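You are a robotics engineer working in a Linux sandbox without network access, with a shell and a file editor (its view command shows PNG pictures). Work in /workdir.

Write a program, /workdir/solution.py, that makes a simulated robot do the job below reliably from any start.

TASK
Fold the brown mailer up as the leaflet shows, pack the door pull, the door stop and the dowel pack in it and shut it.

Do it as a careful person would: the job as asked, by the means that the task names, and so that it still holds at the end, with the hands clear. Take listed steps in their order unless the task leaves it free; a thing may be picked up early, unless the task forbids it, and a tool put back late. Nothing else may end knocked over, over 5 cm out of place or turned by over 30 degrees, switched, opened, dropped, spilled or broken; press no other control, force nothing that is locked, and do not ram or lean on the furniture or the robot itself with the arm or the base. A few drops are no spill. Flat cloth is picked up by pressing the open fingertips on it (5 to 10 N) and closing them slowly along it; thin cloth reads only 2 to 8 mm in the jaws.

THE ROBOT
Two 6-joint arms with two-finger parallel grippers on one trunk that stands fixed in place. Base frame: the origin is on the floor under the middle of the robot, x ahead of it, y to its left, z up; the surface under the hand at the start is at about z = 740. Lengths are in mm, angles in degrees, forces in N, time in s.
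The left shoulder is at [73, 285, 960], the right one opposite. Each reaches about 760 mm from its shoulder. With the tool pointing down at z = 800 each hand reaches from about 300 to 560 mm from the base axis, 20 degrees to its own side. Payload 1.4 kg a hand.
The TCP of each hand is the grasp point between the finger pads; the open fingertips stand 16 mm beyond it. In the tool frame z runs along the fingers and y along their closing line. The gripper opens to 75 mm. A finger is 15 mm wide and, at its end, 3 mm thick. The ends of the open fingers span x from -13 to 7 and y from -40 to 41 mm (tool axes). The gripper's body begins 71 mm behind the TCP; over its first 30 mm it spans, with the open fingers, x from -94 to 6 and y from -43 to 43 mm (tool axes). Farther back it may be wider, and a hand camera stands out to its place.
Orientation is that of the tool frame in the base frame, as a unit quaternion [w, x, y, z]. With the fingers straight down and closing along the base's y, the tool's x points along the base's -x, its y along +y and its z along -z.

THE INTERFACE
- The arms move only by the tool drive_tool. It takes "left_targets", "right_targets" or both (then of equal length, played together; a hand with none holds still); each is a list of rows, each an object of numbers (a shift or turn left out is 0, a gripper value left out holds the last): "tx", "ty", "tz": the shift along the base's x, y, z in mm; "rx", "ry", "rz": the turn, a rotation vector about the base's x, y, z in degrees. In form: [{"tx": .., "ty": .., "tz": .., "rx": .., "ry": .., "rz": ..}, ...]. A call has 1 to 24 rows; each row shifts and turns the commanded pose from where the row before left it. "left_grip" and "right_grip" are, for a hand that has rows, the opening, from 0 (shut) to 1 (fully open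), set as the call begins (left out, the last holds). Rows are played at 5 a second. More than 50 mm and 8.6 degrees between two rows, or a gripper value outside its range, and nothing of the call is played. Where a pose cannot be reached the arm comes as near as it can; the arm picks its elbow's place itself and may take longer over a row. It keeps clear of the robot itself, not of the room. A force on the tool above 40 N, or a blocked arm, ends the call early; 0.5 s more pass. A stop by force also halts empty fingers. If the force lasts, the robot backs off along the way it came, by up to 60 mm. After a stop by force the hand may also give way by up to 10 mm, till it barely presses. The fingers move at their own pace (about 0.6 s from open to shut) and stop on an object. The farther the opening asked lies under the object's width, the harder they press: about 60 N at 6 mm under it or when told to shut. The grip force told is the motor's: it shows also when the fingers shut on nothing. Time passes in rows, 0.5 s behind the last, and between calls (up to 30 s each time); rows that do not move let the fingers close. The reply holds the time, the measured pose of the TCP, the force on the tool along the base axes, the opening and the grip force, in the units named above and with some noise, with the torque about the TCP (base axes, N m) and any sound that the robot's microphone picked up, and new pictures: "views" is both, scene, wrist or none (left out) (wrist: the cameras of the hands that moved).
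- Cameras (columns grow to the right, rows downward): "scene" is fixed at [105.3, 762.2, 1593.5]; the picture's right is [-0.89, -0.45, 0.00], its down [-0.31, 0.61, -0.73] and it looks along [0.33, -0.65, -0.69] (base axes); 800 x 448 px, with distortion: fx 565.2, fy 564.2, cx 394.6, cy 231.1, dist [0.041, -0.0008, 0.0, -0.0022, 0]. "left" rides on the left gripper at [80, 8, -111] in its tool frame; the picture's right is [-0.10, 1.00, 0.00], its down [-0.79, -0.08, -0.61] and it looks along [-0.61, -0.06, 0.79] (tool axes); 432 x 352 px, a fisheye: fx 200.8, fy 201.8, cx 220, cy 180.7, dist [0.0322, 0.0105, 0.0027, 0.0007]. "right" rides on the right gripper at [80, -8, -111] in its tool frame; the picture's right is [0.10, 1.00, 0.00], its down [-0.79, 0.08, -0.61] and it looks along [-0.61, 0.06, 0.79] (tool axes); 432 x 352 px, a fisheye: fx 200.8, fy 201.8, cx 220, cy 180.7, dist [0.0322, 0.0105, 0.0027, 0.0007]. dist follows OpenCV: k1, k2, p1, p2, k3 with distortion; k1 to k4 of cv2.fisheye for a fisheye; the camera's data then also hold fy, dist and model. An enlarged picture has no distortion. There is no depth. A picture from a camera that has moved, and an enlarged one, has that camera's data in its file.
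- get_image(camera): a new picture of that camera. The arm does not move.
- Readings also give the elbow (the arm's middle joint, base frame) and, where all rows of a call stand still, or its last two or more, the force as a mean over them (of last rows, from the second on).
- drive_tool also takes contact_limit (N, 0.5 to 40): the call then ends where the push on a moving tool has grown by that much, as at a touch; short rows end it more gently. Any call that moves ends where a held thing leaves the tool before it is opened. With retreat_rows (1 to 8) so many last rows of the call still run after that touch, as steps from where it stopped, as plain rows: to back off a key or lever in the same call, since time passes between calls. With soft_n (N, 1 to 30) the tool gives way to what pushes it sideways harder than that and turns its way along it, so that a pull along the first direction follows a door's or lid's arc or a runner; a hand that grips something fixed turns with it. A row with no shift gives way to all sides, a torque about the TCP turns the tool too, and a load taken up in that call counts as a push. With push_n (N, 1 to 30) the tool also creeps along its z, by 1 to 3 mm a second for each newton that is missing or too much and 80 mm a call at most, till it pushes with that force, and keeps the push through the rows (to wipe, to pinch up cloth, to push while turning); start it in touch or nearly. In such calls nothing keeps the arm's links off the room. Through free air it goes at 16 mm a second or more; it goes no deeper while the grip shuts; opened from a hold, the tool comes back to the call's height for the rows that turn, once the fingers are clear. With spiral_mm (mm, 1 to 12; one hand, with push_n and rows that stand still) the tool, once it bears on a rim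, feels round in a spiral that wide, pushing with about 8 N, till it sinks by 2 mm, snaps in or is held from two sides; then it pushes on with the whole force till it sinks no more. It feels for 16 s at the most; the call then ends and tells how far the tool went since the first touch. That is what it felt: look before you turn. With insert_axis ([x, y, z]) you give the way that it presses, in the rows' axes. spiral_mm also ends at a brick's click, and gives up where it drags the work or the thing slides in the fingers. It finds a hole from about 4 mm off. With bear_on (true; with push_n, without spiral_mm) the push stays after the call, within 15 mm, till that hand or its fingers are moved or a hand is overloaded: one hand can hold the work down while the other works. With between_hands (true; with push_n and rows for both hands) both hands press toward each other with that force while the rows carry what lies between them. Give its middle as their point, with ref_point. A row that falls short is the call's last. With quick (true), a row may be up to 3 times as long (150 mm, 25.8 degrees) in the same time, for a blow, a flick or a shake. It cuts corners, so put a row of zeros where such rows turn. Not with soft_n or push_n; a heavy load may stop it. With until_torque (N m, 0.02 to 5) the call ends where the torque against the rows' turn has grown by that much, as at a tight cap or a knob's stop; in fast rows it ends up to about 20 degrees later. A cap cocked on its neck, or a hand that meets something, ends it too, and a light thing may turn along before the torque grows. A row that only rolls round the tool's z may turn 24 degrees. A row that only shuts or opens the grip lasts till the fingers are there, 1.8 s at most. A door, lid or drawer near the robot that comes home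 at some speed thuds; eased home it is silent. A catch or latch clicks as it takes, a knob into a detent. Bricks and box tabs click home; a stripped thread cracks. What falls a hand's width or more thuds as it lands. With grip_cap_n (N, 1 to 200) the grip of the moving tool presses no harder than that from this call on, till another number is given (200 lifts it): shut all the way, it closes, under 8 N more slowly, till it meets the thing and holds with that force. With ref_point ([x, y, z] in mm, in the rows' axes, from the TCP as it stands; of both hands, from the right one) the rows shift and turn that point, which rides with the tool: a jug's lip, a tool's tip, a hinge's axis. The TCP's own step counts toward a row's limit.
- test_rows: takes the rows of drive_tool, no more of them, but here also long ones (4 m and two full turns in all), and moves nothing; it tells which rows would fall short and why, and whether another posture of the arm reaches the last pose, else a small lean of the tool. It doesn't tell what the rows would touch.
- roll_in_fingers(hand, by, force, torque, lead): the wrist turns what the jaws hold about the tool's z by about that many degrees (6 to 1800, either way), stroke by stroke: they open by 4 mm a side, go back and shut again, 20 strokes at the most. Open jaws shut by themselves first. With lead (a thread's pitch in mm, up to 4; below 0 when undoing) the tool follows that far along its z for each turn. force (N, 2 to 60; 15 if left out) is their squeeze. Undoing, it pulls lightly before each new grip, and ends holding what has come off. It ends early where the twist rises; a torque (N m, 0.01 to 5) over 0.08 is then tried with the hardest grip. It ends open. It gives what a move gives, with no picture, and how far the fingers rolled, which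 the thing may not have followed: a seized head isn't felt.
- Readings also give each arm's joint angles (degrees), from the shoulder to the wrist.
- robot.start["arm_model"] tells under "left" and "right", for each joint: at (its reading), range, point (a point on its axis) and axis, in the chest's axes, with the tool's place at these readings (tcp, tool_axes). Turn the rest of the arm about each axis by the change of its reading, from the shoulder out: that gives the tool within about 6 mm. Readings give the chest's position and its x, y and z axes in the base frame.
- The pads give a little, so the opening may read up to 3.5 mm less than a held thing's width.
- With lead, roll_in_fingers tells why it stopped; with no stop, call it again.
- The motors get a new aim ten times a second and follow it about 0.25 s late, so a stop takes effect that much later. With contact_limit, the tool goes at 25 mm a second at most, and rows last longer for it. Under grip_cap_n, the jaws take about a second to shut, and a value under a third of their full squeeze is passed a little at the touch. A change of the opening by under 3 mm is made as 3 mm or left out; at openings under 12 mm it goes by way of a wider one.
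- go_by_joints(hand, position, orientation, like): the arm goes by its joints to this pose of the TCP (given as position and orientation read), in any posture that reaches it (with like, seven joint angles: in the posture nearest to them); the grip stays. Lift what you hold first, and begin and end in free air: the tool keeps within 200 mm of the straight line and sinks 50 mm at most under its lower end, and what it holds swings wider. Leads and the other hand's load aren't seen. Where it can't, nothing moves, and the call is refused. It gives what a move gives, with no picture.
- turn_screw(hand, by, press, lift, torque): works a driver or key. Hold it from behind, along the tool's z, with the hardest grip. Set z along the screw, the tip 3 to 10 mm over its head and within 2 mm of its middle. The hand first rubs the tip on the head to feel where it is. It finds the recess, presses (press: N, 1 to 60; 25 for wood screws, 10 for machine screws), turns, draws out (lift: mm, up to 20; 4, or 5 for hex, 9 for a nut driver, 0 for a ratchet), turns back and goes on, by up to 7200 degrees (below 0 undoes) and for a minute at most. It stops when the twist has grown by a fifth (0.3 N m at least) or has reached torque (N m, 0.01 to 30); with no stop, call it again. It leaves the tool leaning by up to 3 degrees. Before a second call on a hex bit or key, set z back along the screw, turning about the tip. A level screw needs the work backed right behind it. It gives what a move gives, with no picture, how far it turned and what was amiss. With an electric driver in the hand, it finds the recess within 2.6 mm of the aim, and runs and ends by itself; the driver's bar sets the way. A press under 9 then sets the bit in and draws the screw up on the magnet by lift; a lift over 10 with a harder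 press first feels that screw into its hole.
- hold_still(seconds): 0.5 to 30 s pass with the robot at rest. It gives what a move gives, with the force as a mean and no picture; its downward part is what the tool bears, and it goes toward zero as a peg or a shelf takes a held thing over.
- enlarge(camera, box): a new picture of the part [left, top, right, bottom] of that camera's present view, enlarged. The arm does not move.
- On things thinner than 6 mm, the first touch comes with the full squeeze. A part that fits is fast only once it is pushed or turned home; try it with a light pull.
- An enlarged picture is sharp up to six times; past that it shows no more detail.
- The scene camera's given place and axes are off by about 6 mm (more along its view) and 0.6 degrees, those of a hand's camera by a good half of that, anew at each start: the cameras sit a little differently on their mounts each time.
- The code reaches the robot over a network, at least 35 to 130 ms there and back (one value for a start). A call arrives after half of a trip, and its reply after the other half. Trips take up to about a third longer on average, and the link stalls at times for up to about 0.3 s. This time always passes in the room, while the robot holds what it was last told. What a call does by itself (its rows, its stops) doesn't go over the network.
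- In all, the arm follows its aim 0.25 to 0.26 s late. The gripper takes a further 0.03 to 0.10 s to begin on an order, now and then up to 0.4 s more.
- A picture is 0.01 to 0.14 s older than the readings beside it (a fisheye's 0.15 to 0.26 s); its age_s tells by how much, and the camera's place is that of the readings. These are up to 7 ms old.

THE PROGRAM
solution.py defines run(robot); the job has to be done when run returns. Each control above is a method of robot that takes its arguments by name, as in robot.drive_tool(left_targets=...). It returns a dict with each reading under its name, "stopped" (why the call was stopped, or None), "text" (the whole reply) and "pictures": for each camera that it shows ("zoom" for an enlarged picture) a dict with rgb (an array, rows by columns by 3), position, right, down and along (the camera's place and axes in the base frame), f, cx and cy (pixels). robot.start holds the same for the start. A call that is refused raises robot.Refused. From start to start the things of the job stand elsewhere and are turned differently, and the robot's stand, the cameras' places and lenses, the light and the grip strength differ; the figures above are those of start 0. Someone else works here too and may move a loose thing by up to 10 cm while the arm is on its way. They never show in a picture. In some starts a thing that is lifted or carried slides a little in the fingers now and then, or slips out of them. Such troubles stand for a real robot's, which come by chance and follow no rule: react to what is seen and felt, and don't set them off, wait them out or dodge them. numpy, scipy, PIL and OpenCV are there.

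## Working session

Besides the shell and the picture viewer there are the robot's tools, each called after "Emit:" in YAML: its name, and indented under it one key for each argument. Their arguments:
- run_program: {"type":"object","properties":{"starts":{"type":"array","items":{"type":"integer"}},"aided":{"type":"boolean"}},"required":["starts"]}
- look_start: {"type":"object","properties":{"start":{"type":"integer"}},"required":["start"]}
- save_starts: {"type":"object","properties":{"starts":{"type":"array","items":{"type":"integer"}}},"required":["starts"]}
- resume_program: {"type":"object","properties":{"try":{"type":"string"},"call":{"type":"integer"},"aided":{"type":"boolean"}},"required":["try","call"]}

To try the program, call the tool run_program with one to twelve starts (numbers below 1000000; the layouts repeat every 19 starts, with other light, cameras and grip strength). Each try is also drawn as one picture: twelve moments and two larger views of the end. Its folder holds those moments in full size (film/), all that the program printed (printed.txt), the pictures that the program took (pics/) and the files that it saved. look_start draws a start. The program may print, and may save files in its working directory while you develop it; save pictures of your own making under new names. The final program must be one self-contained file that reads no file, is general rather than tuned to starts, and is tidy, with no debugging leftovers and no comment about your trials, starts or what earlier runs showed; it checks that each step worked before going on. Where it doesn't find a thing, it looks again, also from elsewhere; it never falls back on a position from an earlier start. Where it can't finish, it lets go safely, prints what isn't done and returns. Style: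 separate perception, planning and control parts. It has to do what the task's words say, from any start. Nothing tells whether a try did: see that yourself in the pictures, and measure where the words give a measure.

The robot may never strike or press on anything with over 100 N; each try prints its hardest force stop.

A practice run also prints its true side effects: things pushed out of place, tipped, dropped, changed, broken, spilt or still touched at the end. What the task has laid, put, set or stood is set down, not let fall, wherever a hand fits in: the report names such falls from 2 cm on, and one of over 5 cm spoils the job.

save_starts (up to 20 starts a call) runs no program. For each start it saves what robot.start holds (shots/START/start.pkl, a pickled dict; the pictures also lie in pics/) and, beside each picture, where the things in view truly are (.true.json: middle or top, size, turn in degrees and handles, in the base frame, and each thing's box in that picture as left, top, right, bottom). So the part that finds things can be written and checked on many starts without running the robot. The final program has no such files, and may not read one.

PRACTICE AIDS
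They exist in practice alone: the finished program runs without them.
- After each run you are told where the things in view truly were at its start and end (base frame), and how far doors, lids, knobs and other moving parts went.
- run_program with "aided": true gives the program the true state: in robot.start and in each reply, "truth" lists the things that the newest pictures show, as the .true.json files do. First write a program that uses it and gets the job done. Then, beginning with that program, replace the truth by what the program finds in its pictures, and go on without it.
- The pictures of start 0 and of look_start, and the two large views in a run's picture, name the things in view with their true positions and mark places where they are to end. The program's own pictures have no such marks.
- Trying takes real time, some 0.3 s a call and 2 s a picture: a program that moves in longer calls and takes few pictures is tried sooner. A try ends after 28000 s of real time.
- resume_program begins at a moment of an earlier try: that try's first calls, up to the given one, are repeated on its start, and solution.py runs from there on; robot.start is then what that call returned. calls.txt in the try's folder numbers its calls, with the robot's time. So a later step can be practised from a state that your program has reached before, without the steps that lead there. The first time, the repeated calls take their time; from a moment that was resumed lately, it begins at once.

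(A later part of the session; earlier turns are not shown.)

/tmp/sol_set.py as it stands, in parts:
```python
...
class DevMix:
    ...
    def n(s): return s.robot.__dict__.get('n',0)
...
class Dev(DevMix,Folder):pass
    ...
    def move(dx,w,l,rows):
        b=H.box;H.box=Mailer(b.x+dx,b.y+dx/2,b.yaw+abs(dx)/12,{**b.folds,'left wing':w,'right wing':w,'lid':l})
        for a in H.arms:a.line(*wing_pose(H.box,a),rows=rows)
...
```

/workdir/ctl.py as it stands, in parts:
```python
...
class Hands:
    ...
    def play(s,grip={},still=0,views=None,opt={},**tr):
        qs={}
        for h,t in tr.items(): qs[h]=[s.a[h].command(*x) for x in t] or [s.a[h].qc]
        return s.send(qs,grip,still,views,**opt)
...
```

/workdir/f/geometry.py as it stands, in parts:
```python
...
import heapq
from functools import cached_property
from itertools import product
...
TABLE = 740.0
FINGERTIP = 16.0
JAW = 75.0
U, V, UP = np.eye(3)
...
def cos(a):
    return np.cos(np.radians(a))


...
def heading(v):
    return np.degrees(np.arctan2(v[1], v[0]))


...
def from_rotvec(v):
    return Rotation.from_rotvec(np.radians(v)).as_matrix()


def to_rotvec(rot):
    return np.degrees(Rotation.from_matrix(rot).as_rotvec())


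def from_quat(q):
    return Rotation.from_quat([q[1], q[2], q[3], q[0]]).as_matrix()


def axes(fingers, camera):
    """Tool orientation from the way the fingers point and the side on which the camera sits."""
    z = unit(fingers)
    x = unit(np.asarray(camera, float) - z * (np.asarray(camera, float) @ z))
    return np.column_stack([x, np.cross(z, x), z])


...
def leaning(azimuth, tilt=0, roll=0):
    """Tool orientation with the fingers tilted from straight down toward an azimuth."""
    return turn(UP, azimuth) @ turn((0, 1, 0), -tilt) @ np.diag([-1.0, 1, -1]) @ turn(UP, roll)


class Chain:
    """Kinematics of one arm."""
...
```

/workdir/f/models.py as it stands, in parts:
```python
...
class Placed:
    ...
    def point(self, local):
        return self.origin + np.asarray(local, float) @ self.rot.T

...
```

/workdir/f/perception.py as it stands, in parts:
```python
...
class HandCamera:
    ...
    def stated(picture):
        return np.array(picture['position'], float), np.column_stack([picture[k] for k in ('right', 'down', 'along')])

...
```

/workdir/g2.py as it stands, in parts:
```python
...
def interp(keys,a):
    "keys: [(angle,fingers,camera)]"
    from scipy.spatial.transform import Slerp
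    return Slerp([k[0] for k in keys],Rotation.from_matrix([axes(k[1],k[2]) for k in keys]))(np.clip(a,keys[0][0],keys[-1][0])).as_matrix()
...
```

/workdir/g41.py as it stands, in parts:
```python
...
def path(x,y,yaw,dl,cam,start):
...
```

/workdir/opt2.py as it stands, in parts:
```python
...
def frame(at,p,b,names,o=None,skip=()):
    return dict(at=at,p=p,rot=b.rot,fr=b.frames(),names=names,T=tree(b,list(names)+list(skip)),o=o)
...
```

View /workdir/start0/pics/000_scene.png

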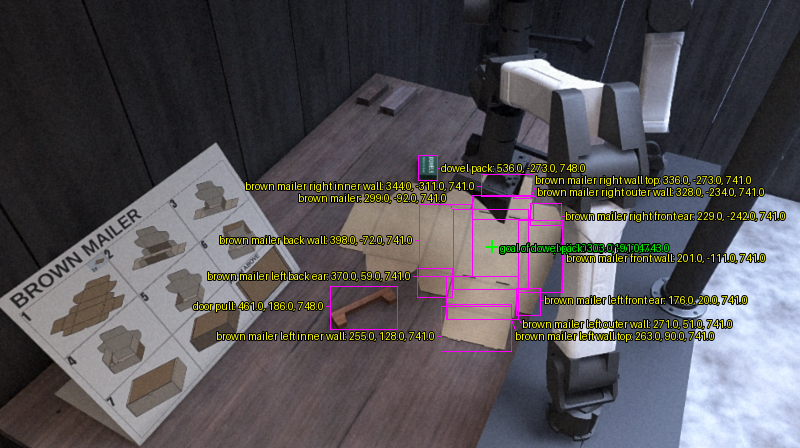

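```bash
cd /workdir; cat build.py d2.sh v.sh pv.py tmap.py tp.py; ls runs | tail -30; ls runs/083*; cat runs/083*/dbg.txt | tail -40 | cut -c1-200; cat check.py | head -60
```

```text
import sys,re
out='';res=None
for f in sys.argv[1:]:
    if ':' in f: res=(f.split(':')[0],int(f.split(':')[1]));continue
    t=open(f).read()
    out+=re.sub(r'^from \w+ import \*\n','',t,flags=re.M)+'\n'
open('solution.py','w').write(out+f'RESUME={res}\n'+open('tape.py').read())
sh d.sh 400 ${1:-60} | sed -E 's/ (L|R)(be|fe|inner|outer|top)=(88|89|90|91)//g; s/ (back|front)=(88|89|90)//g' | cut -c1-${2:-150}
# montage of the last N pictures of the newest run: sh v.sh N cols scale
d=$(ls -d runs/* | tail -1); python3 mont.py ${2:-2} ${3:-1.5} tmp/m.png $(ls $d/pics/*.png | tail -${1:-2})
"montage of the pictures of given calls: python3 pv.py RUN cols scale call..."
import sys,cv2
from tp import tape
from mont import mont
st,L=tape(sys.argv[1]);ims=[];lab=[]
for n in sys.argv[4:]:
    for k,p in L[int(n)-1][2]['pictures'].items():ims.append(p['rgb'][...,::-1].copy());lab.append(f'{n} {k}')
mont(ims,int(sys.argv[2]),'tmp/m.png',float(sys.argv[3]),lab)
from tfit import *
def rundir(s): return f'/workdir/runs/08{4 if s<12 else 5}_start{s}'
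def survey(s):
    out,T=pickle.load(open(rundir(s)+'/survey.pkl','rb'));t,c=Mailer(*T[0]),Mailer(*T[1]);things={}
    V=[(o[0],o[1],View(o[2],o[3],o[4],o[5],None)) for o in out]
    for arm in('left','right'):
        cam=HandCamera.__new__(HandCamera);cam.learn_table([v for tag,a,v in V if a==arm and tag=='survey'],c)
        for tag,a,v in V:
            if a==arm:v.table=cam.table
    for o in out:
        for x in o[6] or []:
            if not x['name'].startswith('brown'):things[x['name']]=dict(x,cal=c.point(t.local(x['centre'])),calyaw=x['yaw']+c.yaw-t.yaw)
    return V,c,things
if __name__=='__main__':
    ims=[];import warnings;warnings.simplefilter('ignore');keep={}
    for s in range(19):
        V,b,T=survey(s);t=time.time();S=[v for tag,a,v in V if tag=='survey'];M=TableMap(S,b);t1=time.time()-t;txt='';W={}
        for n in WARES:
            w=find_ware(S,n,b,M);f=lambda w:f"{w.lie} {(w.origin-T[n]['cal'])[:2].round()} {wrap(w.yaw-T[n]['calyaw'],180 if n=='dowel pack' else 360):.0f}"
            txt+=' | '+(f(w) if w else '-')
            if w:
                w=find_ware([v for tag,a,v in V if tag==n],n,b,M,w);txt+=' > '+(f(w) if w else '-')
            W[n]=Ware(n,*T[n]['cal'][:2],T[n]['calyaw'])
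        keep[s]=M,b,W
        print(s,f'{t1:.1f} {time.time()-t:.1f}s',M.frame.yaw,M.low.round(),M.high.round(),txt)
        A=[]
        for v in S:
            px=v.project(M.grid);im=np.stack([v.sample(v.picture['rgb'][...,k].astype(np.float32),px) for k in range(3)],-1);im[~v.shows(px)]=np.nan;A.append(im)
        im=np.nan_to_num(np.nanmedian(A,0))*1.3;im[np.abs(M.inset(M.grid))<3]=(0,255,0);im[(M.clear>0)&(M.clear<8)]=(255,0,0);ims.append(np.ascontiguousarray(im[::-1,::-1]).clip(0,255).astype(np.uint8))
    sheet(ims,4);pickle.dump(keep,open('/workdir/tmp/maps.pkl','wb'))
import pickle,glob
def tape(n):
    f=open(glob.glob(f'/workdir/runs/{n}*/tape.pkl')[0],'rb');st=pickle.load(f);L=[]
    while True:
        try:L.append(pickle.load(f))
        except EOFError:return st,L
073_start13
074_start13
075_start13
076_start13
077_start13
078_start13
079_start13
080_start13
081_start13
082_start13
083_start13
084_start0
084_start1
084_start10
084_start11
084_start2
084_start3
084_start4
084_start5
084_start6
084_start7
084_start8
084_start9
085_start12
085_start13
085_start14
085_start15
085_start16
085_start17
085_start18
calls.txt
dbg.txt
film
film.png
pics
printed.txt
solution.py
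tape.pkl
[310]  TRUTH 577 -181 z743 yaw -69.5 tilt 1 back=91 front=90 Louter=90 Ltop=90 Lwing=88 lid=53 Rinner=89 Rtop=91 Rwing=88 tuck=50
[313] [52. 82.] l tip [-84.5 -62.8 125. ] err [ 0.5 -0.8  0.9] [ 0.  -0.2 -0.4] F [ 3.1  0.7 -4.1] gap 2.2
[313]  r tip [-17.7  36.4  97.3] err [-2.7 -1.6 -1.2] [-0.5 -0.1 -0.3] F [-0.3 -4.3  2.1] gap 0.0
   trim [-0.  -1.1  0.4 -0.5  1.4 -1.8] [-0.5 -3.4  0.3 -2.4  3.7 -2.3]
[314]  TRUTH 578 -186 z742 yaw -69.5 tilt 0 back=91 front=90 Louter=90 Ltop=90 Lwing=88 lid=52 Rinner=89 Rtop=91 Rwing=88 tuck=79
[317] [ 50.5 100. ] l tip [-85.  -51.4 120.1] err [-0.  -0.7  0.8] [-0.1 -0.   0.1] F [ 2.6 -0.3 -4.1] gap 2.1
[317]  r tip [-17.   37.6  98. ] err [-2.  -1.1 -1.2] [-0.4 -0.1 -0.3] F [-0.5 -1.   3.7] gap 0.0
   trim [-0.2 -0.9  0.2 -0.3  1.5 -1.4] [-0.7 -3.1 -0.1 -2.4  3.7 -2.2]
[318]  TRUTH 578 -185 z742 yaw -69.5 tilt 1 back=91 front=90 Louter=90 Ltop=90 Lwing=88 lid=52 Rinner=89 Router=90 Rtop=91 Rwing=88 tuck=97
[320] [ 49.5 108. ] l tip [-85.  -43.4 120. ] err [0.  1.5 1.3] [ 0.1 -0.1  0. ] F [ 2.3 -0.7 -2.9] gap 2.1
[320]  r tip [-17.1  39.7  98.7] err [-2.1  0.6 -1. ] [ 0.1 -0.2 -0.3] F [ 0.5 -0.2  3. ] gap 0.0
   trim [-0.1 -1.   0.4 -0.3  1.8 -1.2] [-0.5 -3.2  0.3 -2.7  4.2 -2. ]
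[321]  TRUTH 578 -186 z744 yaw -70.5 tilt 2 back=91 front=90 Louter=90 Ltop=90 Lwing=88 lid=52 Rinner=89 Router=90 Rtop=91 Rwing=88 tuck=106
[323] [ 48.5 116. ] l tip [-85.7 -40.3 115.5] err [-0.7 -1.6 -3.2] [-1.2  0.5  0.2] F [ 2.3 -0.1 -3.1] gap 2.2
[323]  r tip [-17.2  38.4  98.5] err [-2.2 -1.1 -1.6] [-0.3 -0.1 -0.3] F [-0.6 -0.6  2.9] gap 0.0
   trim [-0.2 -1.1  0.3 -0.8  1.8 -1.9] [-0.6 -3.4  0.1 -3.3  4.2 -3. ]
[324]  TRUTH 581 -185 z741 yaw -71.5 tilt 0 back=91 front=90 Louter=90 Ltop=90 Lwing=88 lid=52 Rinner=89 Router=90 Rtop=91 Rwing=88 tuck=108
[326] [ 57. 114.] l tip [-87.1 -45.5 102.4] err [-2.1 -0.  -0.8] [-0.6  0.7  0.5] F [-0.8 -1.6 -0.6] gap 2.2
[326]  r tip [-16.6  37.5  94.5] err [-1.6  1.5 -1.7] [-0.1 -0.1 -0.3] F [0.7 6.4 2.6] gap 0.0
   trim [-0.1 -0.5 -0.2 -2.3  0.9 -1.9] [-0.1  0.3 -0.1 -4.9  2.2 -2.7]
[327]  TRUTH 580 -185 z742 yaw -72.5 tilt 0 back=91 front=90 Louter=90 Ltop=90 Lwing=89 lid=58 Rinner=89 Router=90 Rtop=91 Rwing=89 tuck=109
[329] [ 65. 112.] l tip [-85.6 -49.3  87. ] err [-0.5  0.5 -0.5] [ 0.3  0.1 -0.1] F [-0.9 -0.5  0.4] gap 2.2
[329]  r tip [-17.3  34.2  90.5] err [-2.3  0.9 -1.4] [ 0.  -0.2 -0.3] F [1.3 6.3 3.4] gap 0.0
   trim [ 0.  -0.4 -0.1 -3.2  0.9 -1.3] [ 0.2  0.5  0.2 -5.1  2.1 -1.8]
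[330]  TRUTH 580 -186 z741 yaw -72.5 tilt 0 back=91 front=90 Louter=90 Ltop=90 Lwing=89 lid=66 Rinner=89 Router=90 Rtop=91 Rwing=89 tuck=109
[331] eased l tip [-84.2 -54.3  91.7] err [0.8 3.3 2.9] [ 1.6 -0.8 -0.1] F [-2.7 -2.3  1.4] gap 2.2
[331] eased r tip [-17.3  36.7  92.1] err [-2.3  3.3  0.2] [ 0.6 -0.2 -0.3] F [0.2 3.8 1.7] gap 0.0
[332]  TRUTH 579 -187 z744 yaw -72.5 tilt 2 back=91 front=88 Lfe=90 Linner=89 Louter=90 Ltop=90 Lwing=89 lid=66 Rinner=89 Router=90 Rtop=91 Rwing=89 tuck=103
[334] away l tip [-125.2  -55.4   91.1] err [-1.2 -0.1 -6.4] [-0.5  0.5  0.3] F [ 2.3  0.8 -1.1] gap 12.2
[334] away r tip [-16.7  35.1  90.5] err [-1.7  1.8 -1.4] [ 0.4 -0.3 -0.3] F [1.1 5.8 1.7] gap 0.0
[335]  TRUTH 578 -186 z741 yaw -75.5 tilt 0 back=91 front=88 Lfe=90 Linner=89 Louter=90 Ltop=90 Lwing=89 lid=66 Rfe=90 Rinner=89 Rtop=91 Rwing=89 tuck=103
[337]  TRUTH 578 -186 z741 yaw -75.5 tilt 0 back=91 front=88 Lfe=90 Linner=89 Louter=90 Ltop=90 Lwing=89 lid=66 Rfe=90 Rinner=89 Rtop=91 Rwing=89 tuck=103
[338]  TRUTH 578 -186 z741 yaw -75.5 tilt 0 front=88 Lfe=90 Linner=89 Louter=90 Ltop=90 Lwing=89 lid=66 Rfe=90 Rinner=89 tuck=103
[339]  r tip [  0.3 -36.   71.9] err [ 0.3  0.9 -1.2] [ 0.2 -0.3  0.1] F [-1.2  1.3  3.4] gap 0.0
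[340]  TRUTH 578 -186 z741 yaw -75.5 tilt 0 front=89 Lfe=90 Linner=89 Louter=90 Ltop=90 lid=91 Rfe=90 Rinner=89 tuck=89
[341]  r tip [  0.2 -37.   70.2] err [ 0.2 -0.1 -2.9] [-0.  -0.3  0.2] F [-1.2  0.3 10.9] gap 0.0
[342]  TRUTH 578 -186 z741 yaw -75.5 tilt 0 front=89 Lfe=90 Linner=89 Louter=90 Ltop=90 lid=91 Rfe=90 Rinner=89 tuck=89
[344]  TRUTH 578 -186 z741 yaw -75.5 tilt 0 front=89 Lfe=90 Linner=89 Louter=90 Ltop=90 lid=91 Rfe=90 Rinner=89 tuck=89
[346]  TRUTH 578 -186 z741 yaw -75.5 tilt 0 front=89 Lfe=90 Linner=89 Louter=90 Ltop=90 lid=91 Rfe=90 Rinner=89 tuck=89
[347]  TRUTH 578 -186 z741 yaw -75.5 tilt 0 front=89 Lfe=90 Linner=89 Louter=90 Ltop=90 lid=91 Rfe=90 Rinner=89 Rtop=91 tuck=89
"dev only: clearance checker and renderer"
from core import *
import pickle
np.set_printoptions(precision=1,suppress=True,linewidth=200)
_m=pickle.load(open('/workdir/shots/17/start.pkl','rb'))['arm_model']
CH={h:Chain(_m[h]) for h in _m}
def xmin(h): return np.interp(h,[0,20,40,55,68,72],[-6,-20,-38,-58,-90,-94])
def thick(h): return np.interp(h,[0,25,65,72],[2.5,7,22,22])
def hand_points(gap):
    P={}
    for s,nm in((1,'f+'),(-1,'f-')):
        pts=[]
        for h in np.r_[0:73:4]:
            for x in np.linspace(xmin(h),6.5,max(2,int((6.5-xmin(h))/8)+1)):
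                for y in(gap/2,gap/2+thick(h)):pts.append((x,s*y,16-h,0))
        pts=np.array(pts);P['tip'+nm[1]]=pts[pts[:,2]>3];P[nm]=pts[pts[:,2]<=3]
    w=max(41,gap/2+22)
    P['plate']=np.array([(x,y,16-h,0) for x in np.linspace(-94,6,11) for y in np.linspace(-w,w,11) for h in(72,80,88)]+[(x,y,16-h,0) for x in np.linspace(-94,6,11) for y in np.linspace(-43,43,9) for h in(100,112)])
    P['motor']=np.array([(-44,0,16-h,30) for h in range(115,185,12)])
    P['cam']=np.array([(90,0,-122,22),(80,0,-111,16)]+[(x,0,-128+(x-90)*.0,8) for x in range(-10,80,10)])
    return P
_hp={}
def robot_points(h,q,gap):
    p,R,pts,ax=CH[h].links(q);g=round(gap)
    if g not in _hp:_hp[g]=hand_points(g)
    P={k:np.c_[v[:,:3]@R.T+p,v[:,3]] for k,v in _hp[g].items()}
    cap=lambda a,b,r:np.c_[np.linspace(a,b,max(2,int(np.linalg.norm(b-a)/15))),np.full(max(2,int(np.linalg.norm(b-a)/15)),r)]
    P['upper']=cap(pts[1],pts[2],40);P['fore']=cap(pts[2],pts[3],36);P['J4']=np.r_[cap(pts[3]-ax[3]*12,pts[3]+ax[3]*12,38),cap(pts[3],pts[4],26)]
    P['J5']=cap(pts[4],pts[4]-ax[4]*38,42)
    return P
def poly_dist(poly,X):
    a=poly;b=np.roll(poly,-1,0);d=b-a
    t=np.clip(((X[:,None]-a)*d).sum(-1)/(d*d).sum(-1),0,1)
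    D=np.linalg.norm(X[:,None]-(a+t[...,None]*d),axis=-1).min(1)
    return np.where(inside(poly,X),0,D)
def panel_clear(P,fr,name):
    R,t=fr[name];L=(P[:,:3]-t)@R;d2=poly_dist(PANELS[name]['outline'],L[:,:2])
    d=(np.hypot(d2,L[:,2])-P[:,3]).min()-1.5
    ins=d2==0
    if ins.any() and L[ins,2].min()<0<L[ins,2].max() and d<5: d=min(d,-min(-L[ins,2].min(),L[ins,2].max()))
    return d
def clearances(state,box,limit=15):
    "state {hand:(q,gap)}"
    out={};PP={h:robot_points(h,*s) for h,s in state.items()};fr=box.frames() if box else {}
    for h,P in PP.items():
        for k,X in P.items():
            out[h[0],k,'table']=(X[:,2]-X[:,3]).min()-TABLE
            if k!='upper': out[h[0],k,'shelf']=(np.hypot(np.maximum(X[:,0]-162,0),np.maximum(X[:,2]-852,0))-X[:,3]).min()
            if k in('upper',):continue
            for n in fr:
                R,t=fr[n];c=R@np.r_[PANELS[n]['outline'].mean(0),0]+t
                if np.linalg.norm(X[:,:3]-c,axis=1).min()<190: out[h[0],k,n]=panel_clear(X,fr,n)
    if len(PP)==2:
        for k,A in PP['left'].items():
            for k2,B in PP['right'].items():
                A2=A[::max(1,len(A)//40)];B2=B[::max(1,len(B)//40)]
                out['LR',k,k2]=(np.linalg.norm(A2[:,None,:3]-B2[None,:,:3],axis=-1)-A2[:,None,3]-B2[None,:,3]).min()-25
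    return {k:v for k,v in out.items() if v<limit}
def ik(h,p,R,tip=(0,0,16),q=None):
    c=CH[h];tcp=p-R@np.array(tip,float)
```

```bash
cd /workdir; cat > f/control.py <<'EOF'
from perception import *

NO_FORCE = np.zeros(3)
SHELF = 162, 852
ESCAPES = (0, 0), (60, 0), (130, 0), (210, 0), (290, 0), (20, 70), (90, 90)


class Setback(Exception):
    """A step did not go as planned."""


def require(condition, complaint):
    if not condition:
        raise Setback(complaint)


@lru_cache(None)
def hand_spheres(gap):
    """Centres, in the tool frame, and radii of spheres that cover the gripper and its camera."""
    spheres = [(x, s * (gap / 2 + r / 2), FINGERTIP - h, r) for s in (1, -1)
               for h, back, r in ((4, -4, 4), (12, -10, 4), (22, -17, 5), (36, -30, 8), (52, -48, 11), (64, -70, 12))
               for x in np.linspace(back, 6.5 - r, 1 + int((6.5 - back) / (1.6 * r)))]
    wide = max(41, gap / 2 + 22) - 12
    spheres += [(x, y, -70, 14) for x in np.linspace(-82, -6, 5) for y in np.linspace(-wide, wide, 5)]
    spheres += [(-44, 0, z, 38) for z in (-100, -130, -160)] + [(x, 0, -128, 12) for x in (10, 30, 50)]
    return np.array(spheres + [(88, 0, -120, 26)])


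def shelf_distance(points):
    return np.hypot(np.maximum(points[:, 0] - SHELF[0], 0), np.maximum(points[:, 2] - SHELF[1], 0))


def spacing(spheres, others):
    """Distance of each sphere from the nearest of some others."""
    return (np.linalg.norm(spheres[0][:, None] - others[0], axis=-1) - others[1]).min(1) - spheres[1]


class Arm:
    """Turns wanted fingertip poses and forces into joint aims that allow for soft joints, friction and play."""
    STIFFNESS = np.array([80, 80, 80, 10, 10, 10.0])
    FRICTION = np.array([0.35, 1.25, 0.88, 0.7, 0.82, 0.52])
    PLAY = np.array([0.19, 0.06, 0.05, 0.08, 0.1, 0.0])

    def __init__(self, name, start):
        self.name = name
        self.side = 1 if name == 'left' else -1
        self.stated = self.chain = Chain(start['arm_model'][name])
        self.base = self.stated.points[0] * [1, 1, 0] + TABLE * UP
        self.bias = np.array([0, 0, -0.25, 0, 0, 0])
        self.point = np.array([0, 0, FINGERTIP])
        self.cargo = np.zeros((0, 4))
        self.grip = None
        self.adrift = False
        self.read(start)
        self.restart()

    def read(self, reply):
        rough = np.array(reply[self.name + '_joint angles'])[Chain.JOINTS]
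        self.reading = self.stated.solve(np.array(reply[self.name + '_position']),
                                         from_quat(reply[self.name + '_orientation']), rough, steps=4)[0]
        self.gap = reply[self.name + '_finger_gap']

    def restart(self):
        """Plan on from where the arm stands."""
        self.aim = self.wanted = self.farthest = self.reading
        self.sense, self.trim = np.zeros(6), np.zeros(6)
        self.force = NO_FORCE
        self.queue = []
        self.played()

    def played(self):
        self.last_played = self.wanted, self.farthest, self.sense, self.trim, self.force

    def cancel(self):
        """Forget the rows that have not been played."""
        self.wanted, self.farthest, self.sense, self.trim, self.force = self.last_played
        self.queue, self.grip = [], None

    @property
    def q(self):
        """The joint angles, which trail their motors by the play."""
        return self.reading - self.PLAY * self.last_played[2]

    def pose(self, q=None):
        """Place of the working point, and the tool axes."""
        tcp, rot = self.chain.pose(self.q if q is None else q)
        return tcp + rot @ self.point, rot

    def planned(self):
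        return self.pose(self.wanted)

    def solve(self, place, rot, q):
        return self.chain.solve(place - rot @ self.point, rot, q)

    def posture(self, place, rot):
        """Joint readings for a pose, wherever the arm stands now, and by how much they miss it."""
        azimuth = heading(place - self.base)
        roll = np.clip(to_rotvec(leaning(azimuth).T @ rot)[2], -100, 100)
        return self.solve(place, rot, np.array([azimuth, 50, 60, 40, 90, self.chain.roll_sense * roll]))

    def margin(self, q):
        """Degrees left to the nearest joint limit."""
        return np.abs(q[:, None] - self.chain.range).min()

    def spheres(self, q, gap=None):
        """Centres and radii of spheres that cover the arm from the elbow on, with what it carries."""
        tcp, rot, points, directions = self.chain.links(q)
        gap = max(self.gap, (self.grip or 0) * JAW) if gap is None else gap
        hand = np.r_[hand_spheres(round(gap)), self.cargo]
        links = np.r_[np.linspace(points[2], points[3], 9), [points[4], points[4] - 42 * directions[4]]]
        return np.r_[tcp + hand[:, :3] @ rot.T, links], np.r_[hand[:, 3], np.full(len(links), 38)]

    def room(self, q, things, beside=None, beyond=0, gap=None):
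        """Least distance of the arm, from so far behind the fingertips on, to things, table, shelf and other arm."""
        points, sizes = self.spheres(q, gap)
        counted = np.linalg.norm(points - self.pose(q)[0], axis=1) >= beyond
        points, sizes = points[counted], sizes[counted]
        room = (np.min([things.query(points)[0], points[:, 2] - TABLE, shelf_distance(points)], 0) - sizes).min()
        return room if beside is None else min(room, spacing((points, sizes), beside).min() - 20)

    def step(self, q, force):
        moved = q - self.farthest
        self.sense = np.where((moved * self.sense <= 0) & (np.abs(moved) > 0.15), np.sign(moved), self.sense)
        self.farthest = np.where(moved * self.sense > 0, q, self.farthest)
        self.wanted, self.force = q, force
        self.send(self.FRICTION * self.sense)

    def send(self, lead, counter=NO_FORCE, at=NO_FORCE):
        tcp, rot, points, directions = self.chain.links(self.wanted)
        torque = (np.cross(directions, tcp + rot @ self.point - points) @ self.force
                  + np.cross(directions, at - points) @ counter) / 1000
        aim = self.wanted + self.bias + self.trim + lead + self.PLAY * self.sense + np.degrees(torque / self.STIFFNESS)
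        self.queue.append(np.clip(aim, self.chain.range[:, 0] + 0.3, self.chain.range[:, 1] - 0.3))

    def brace(self, counter=NO_FORCE, at=NO_FORCE):
        """Queue a row in which the arm stands firm in its friction and answers a force at some point."""
        self.send(0, counter, at)

    def line(self, place=None, rot=None, force=None, speed=120, spin=35, rows=1):
        """Queue a straight move of the working point, ending with this force on what it touches."""
        p0, r0 = self.planned()
        f0 = self.force
        shift = np.zeros(3) if place is None else place - p0
        swing = np.zeros(3) if rot is None else to_rotvec(rot @ r0.T)
        force = f0 if force is None else np.asarray(force, float)
        rows = int(max(rows, np.ceil(5 * max(np.linalg.norm(shift) / speed, np.linalg.norm(swing) / spin) - 0.02)))
        for f in np.arange(1, rows + 1) / rows:
            q, miss = self.solve(p0 + f * shift, from_rotvec(f * swing) @ r0, self.wanted)
            require(miss < 15, f'the {self.name} arm cannot reach there')
            self.step(q, f0 + f * (force - f0))

    def row(self, place, rot=None, force=None):
        """Queue a move that takes a single row, to keep in step with the other arm."""
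        self.line(place, rot, force, speed=np.inf, spin=np.inf)

    def shift(self, by=NO_FORCE, back=0, **options):
        """Queue a straight move by so much, and so far back along the fingers."""
        place, rot = self.planned()
        self.line(place + by - back * rot[:, 2], **options)

    def route(self, stations):
        """Postures, a row apart, of an eased move by the joints through some postures."""
        stations = np.array([self.wanted, *stations])
        poses = [self.pose(q) for q in stations]
        rows = [0.01 + max(np.abs(qb - qa).max() / 6, np.linalg.norm(b[0] - a[0]) / 32,
                           np.linalg.norm(to_rotvec(b[1] @ a[1].T)) / 6)
                for qa, qb, a, b in zip(stations, stations[1:], poses, poses[1:])]
        marks, count = np.r_[0, np.cumsum(rows)], 3 + int(sum(rows))
        at = marks[-1] * (1 - cos(180 * np.arange(1, count + 1) / count)) / 2
        return np.stack([np.interp(at, marks, joint) for joint in stations.T], 1)

    def correct(self):
        """Queue a nudge that takes out what is left of the error at the end of a free move."""
        error = self.wanted - self.q
        sense = np.where(np.abs(error) > 0.1, np.sign(error), self.sense)
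        nudge = np.where(np.abs(error) > 0.1, error + 0.8 * (self.FRICTION + self.PLAY) * (sense - self.sense), 0)
        self.queue.append(self.aim + nudge)
        self.sense, self.farthest = sense, self.wanted

    def stiffen(self):
        """Lean against whatever load has pushed the arm off its plan."""
        self.trim = np.clip(self.trim + 0.8 * (self.wanted - self.q), -9, 9)

    def relax(self, rows=3):
        """Queue rows in which the arm stops pressing and leaning."""
        force, trim = self.force, self.trim
        for f in np.linspace(1, 0, rows + 1)[1:]:
            self.trim = f * trim
            self.step(self.wanted, f * force)

    def use(self, finger=None, gap=None):
        """Work with the middle of the fingertips, or with the one fingertip that lies toward a direction."""
        gap = self.gap if gap is None else gap
        across = 0 if finger is None else np.sign(self.planned()[1][:, 1] @ finger) * gap / 2
        self.point = np.array([0, across, FINGERTIP])

    def open(self, gap):
        self.grip = float(np.clip(gap / JAW, 0, 1))

    @property
    def home(self):
        """Where the arm waits: high, on its own side and out of the other's way."""
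        return np.array([250, 470 * self.side, 960.0]), leaning(35 * self.side)


class Rig:
    """Plays the queued moves of both arms."""

    def __init__(self, robot):
        self.robot = robot
        self.left, self.right = self.arms = Arm('left', robot.start), Arm('right', robot.start)
        self.clicks = 0

    def other(self, arm):
        return self.left if arm is self.right else self.right

    def call(self, control, **arguments):
        try:
            reply = getattr(self.robot, control)(**arguments)
        except self.robot.Refused as refusal:
            raise Setback(f'the robot refused: {refusal}')
        if 'left_position' in reply:
            for arm in self.arms:
                arm.read(reply)
        self.clicks += sum(line.count('click') for line in reply['text'].splitlines() if 'heard' in line)
        return reply

    def go(self, still=0, **options):
        """Play what is queued, and then so many rows that stand still."""
        arms = [arm for arm in self.arms if arm.queue or arm.grip is not None]
        if not arms:
            return self.wait(still / 5) if still else None
        rows = {arm: [] for arm in arms}
        for i in range(max(1, *(len(arm.queue) for arm in arms)) + still):
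            steps = {}
            for arm in arms:
                p0, r0 = arm.stated.pose(arm.aim)
                arm.aim = arm.queue[i] if i < len(arm.queue) else arm.aim
                p1, r1 = arm.stated.pose(arm.aim)
                steps[arm] = np.r_[p1 - p0, to_rotvec(r1 @ r0.T)]
            parts = 1 + int(max(max(np.linalg.norm(s[:3]) / 49, np.linalg.norm(s[3:]) / 8.5) for s in steps.values()))
            for arm in arms:
                rows[arm] += [dict(zip(('tx', 'ty', 'tz', 'rx', 'ry', 'rz'), (steps[arm] / parts).tolist()))] * parts
        options.update({arm.name + '_grip': arm.grip for arm in arms if arm.grip is not None})
        for arm in arms:
            arm.queue, arm.grip = [], None
            arm.played()
        try:
            for i in range(0, len(rows[arms[0]]), 24):
                targets = {arm.name + '_targets': rows[arm][i:i + 24] for arm in arms}
                reply = self.call('drive_tool', **targets, **options)
                require(not reply['stopped'] and 'short' not in reply['text'], 'a move was cut short')
        except Setback:
            for arm in arms:
                arm.restart()
                arm.adrift = True
            raise

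    def wait(self, seconds):
        self.call('hold_still', seconds=max(0.5, seconds))

    def anchor(self, arm):
        """In free air, tell the robot anew where the arm is to be, since a stop leaves that uncertain."""
        tcp, rot = arm.stated.pose(arm.aim)
        x, y, z, w = Rotation.from_matrix(rot).as_quat().tolist()
        self.call('go_by_joints', hand=arm.name, position=tcp.tolist(), orientation=[w, x, y, z],
                  like=np.insert(arm.aim, 2, 0).tolist())
        arm.adrift = False

    def obstacles(self):
        return np.zeros((1, 3))

    def travel(self, arm, place, rot):
        """Queue a move through free air, by the shortest of some ways that keeps clear of everything."""
        goal, miss = arm.posture(place, rot)
        require(miss < 15, f'the {arm.name} arm cannot reach there')
        things, other = cKDTree(self.obstacles()), self.other(arm)
        beside, start = other.spheres(other.wanted), arm.planned()[0]
        at_start, at_goal = (arm.room(q, things, beside) for q in (arm.wanted, goal))

        def raised(q, height, back):
            p, r = arm.pose(q)
            return arm.solve(p + height * UP - back * r[:, 2], r, q)[0]

        def ways():
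            yield []
            home = arm.posture(*arm.home)[0]
            outs, ins = ([raised(q, *escape) for escape in ESCAPES] for q in (arm.wanted, goal))
            yield from sorted(([a, *via, b] for via in ([], [home], [raised(home, 130, 0)]) for a in outs for b in ins),
                              key=lambda way: np.abs(np.diff([arm.wanted, *way, goal], axis=0)).max(1).sum())

        def lack(q):
            here = arm.pose(q)[0]
            need = min(30, at_start + 0.2 * np.linalg.norm(here - start), at_goal + 0.2 * np.linalg.norm(here - place))
            return (need - arm.room(q, things, beside)) * 20 / max(need, 12)

        least, best = 14, None
        for way in ways():
            route, worst = arm.route([*way, goal]), 0
            for q in route[np.argsort(np.arange(len(route)) % 4, kind='stable')]:
                worst = max(worst, lack(q))
                if worst >= least:
                    break
            else:
                least, best = worst, route
            if least < 3:
                break
        require(best is not None, f'the {arm.name} arm finds no free way')
        arm.trim = np.zeros(6)
        for q in best:
            arm.step(q, NO_FORCE)

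    def settle(self, arm, tolerance=1.5):
        """Play what is queued and bring the arm onto its planned place."""
        self.go(still=2)
        for _ in range(3):
            if np.linalg.norm(arm.pose()[0] - arm.planned()[0]) > tolerance:
                arm.correct()
                self.go(still=2)

    def rest(self, *arms):
        for arm in arms:
            arm.use()
            if np.linalg.norm(arm.planned()[0] - arm.home[0]) > 5:
                self.travel(arm, *arm.home)
                self.go()
EOF
cd f; python3 - <<'EOF'
from control import *
import pickle
st=pickle.load(open('/workdir/shots/13/start.pkl','rb'))
np.set_printoptions(precision=1,suppress=True,linewidth=200)
EOF
sed -i 's/from functools import cached_property/from functools import cached_property, lru_cache/' geometry.py
python3 - <<'EOF'
import sys;sys.path.insert(0,'/workdir/f')
from control import *
import pickle,time
st=pickle.load(open('/workdir/shots/13/start.pkl','rb'))
np.set_printoptions(precision=1,suppress=True,linewidth=200)
for n in('left','right'):
    a=Arm(n,st);print(a.chain.range.T,a.base)
    for roll in(0,40,-40):
        print(roll,a.solve(np.array([400,200*a.side,800.]),leaning(heading(np.array([400,200*a.side,800.])-a.base),10,roll),np.array([0,50,60,40,90,0.])))
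M=pickle.load(open('/workdir/tmp/maps.pkl','rb'))
for s,(T,b,W) in M.items():
    print(s,T.low,T.high,T.frame.yaw,[(n[5:9],w.origin[:2].round(),round(w.yaw)) for n,w in W.items()])
EOF
```

```text
[[-148.  -88.    2.  -88.    2. -118.]
 [ 173.  118.  158.   88.  178.  118.]] [ 60. 300. 740.]
0 (array([ 16.4,  27.1, 109. ,  33.9,  90. ,  -0. ]), np.float64(0.009377928766016556))
40 (array([ 20.9,  25.6, 111.8,  32.6,  90.8, -35.5]), np.float64(0.03863561864764776))
-40 (array([ 11.8,  25.6, 111.8,  32.6,  89.2,  35.5]), np.float64(0.0072662251922343945))
[[-148.  -88.    2.  -88.    2. -118.]
 [ 173.  118.  158.   88.  178.  118.]] [  60. -300.  740.]
0 (array([ 16.4,  27.1, 109.1,  33.9,  90. ,  -0. ]), np.float64(0.009366781895832515))
40 (array([ 11.8,  25.6, 111.8,  32.6,  89.2,  35.5]), np.float64(0.007244721032356897))
-40 (array([ 20.9,  25.6, 111.8,  32.6,  90.8, -35.5]), np.float64(0.03869880324874818))
0 [ 176.9 -652.4] [886.9 649.3] -3.5 [('pull', array([481., 159.]), -125), ('stop', array([ 409., -467.]), -91), (' pac', array([ 524., -304.]), 110)]
1 [ 223.1 -754.1] [932.7 546.5] 2.0 [('pull', array([369., 276.]), -37), ('stop', array([ 470., -380.]), 14), (' pac', array([ 417., -533.]), 113)]
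2 [ 141.4 -691.1] [844.4 612.1] -2.0 [('pull', array([461., 329.]), 106), ('stop', array([ 213., -378.]), -53), (' pac', array([ 565., -377.]), -101)]
3 [ 165.3 -711.5] [868.1 591.2] 0.5 [('pull', array([274., 194.]), -157), ('stop', array([ 287., -419.]), 78), (' pac', array([ 505., -443.]), -151)]
4 [ 212.7 -742.8] [924.5 552.9] -0.5 [('pull', array([427., 338.]), 47), ('stop', array([ 455., -490.]), 169), (' pac', array([ 598., -395.]), 123)]
5 [ 163.5 -761.4] [871.4 542.4] 0.5 [('pull', array([557., 143.]), 98), ('stop', array([ 469., -378.]), 4), (' pac', array([ 417., -577.]), -48)]
6 [ 179.7 -601.1] [889.  695.6] -1.5 [('pull', array([487., 401.]), -96), ('stop', array([ 326., -295.]), -140), (' pac', array([ 661., -246.]), 119)]
7 [ 224.5 -604.1] [929.6 694.6] 2.0 [('pull', array([321., 428.]), 170), ('stop', array([ 440., -425.]), 174), (' pac', array([ 602., -252.]), -108)]
8 [ 157.6 -600.3] [868.2 702.9] -1.0 [('pull', array([411., 359.]), 144), ('stop', array([ 261., -247.]), -74), (' pac', array([ 388., -251.]), 85)]
9 [ 175. -640.] [880. 665.] 0.0 [('pull', array([499., 427.]), -176), ('stop', array([ 391., -241.]), -22), (' pac', array([ 636., -160.]), -173)]
10 [ 262.5 -558.3] [974.1 746.3] 1.0 [('pull', array([492., 427.]), -131), ('stop', array([ 539., -322.]), -153), (' pac', array([ 387., -234.]), 30)]
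11 [ 272.7 -709.1] [977.6 600.2] -2.0 [('pull', array([558., 215.]), -55), ('stop', array([ 408., -447.]), -137), (' pac', array([ 707., -444.]), -92)]
12 [ 209.1 -703. ] [909.1 590.1] -1.5 [('pull', array([566., 304.]), 61), ('stop', array([ 562., -373.]), 59), (' pac', array([ 429., -495.]), 78)]
13 [ 220. -645.] [925. 645.] 0.0 [('pull', array([496., 398.]), -93), ('stop', array([ 292., -409.]), -58), (' pac', array([ 648., -387.]), -60)]
14 [ 215.1 -603.4] [920.1 704.4] -1.5 [('pull', array([615., 300.]), 112), ('stop', array([ 283., -283.]), -78), (' pac', array([ 462., -411.]), -135)]
15 [ 218.8 -705.1] [932.3 601.3] -1.0 [('pull', array([383., 324.]), 35), ('stop', array([ 457., -420.]), -79), (' pac', array([ 580., -400.]), 34)]
16 [ 325. -760.] [1035.  540.] 0.0 [('pull', array([537., 212.]), -148), ('stop', array([ 490., -488.]), -30), (' pac', array([ 622., -495.]), -171)]
17 [ 224.7 -602.5] [930.8 698.8] -2.0 [('pull', array([477., 255.]), -49), ('stop', array([ 307., -299.]), 136), (' pac', array([ 657., -338.]), 135)]
18 [ 262.5 -552.2] [968.2 834.7] 1.0 [('pull', array([593., 461.]), -102), ('stop', array([ 532., -215.]), -22), (' pac', array([ 677., -211.]), -34)]Traceback (most recent call last):
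  File "<stdin>", line 1, in <module>
  File "/workdir/f/control.py", line 17, in <module>
    @lru_cache(None)
     ^^^^^^^^^
NameError: name 'lru_cache' is not defined
```

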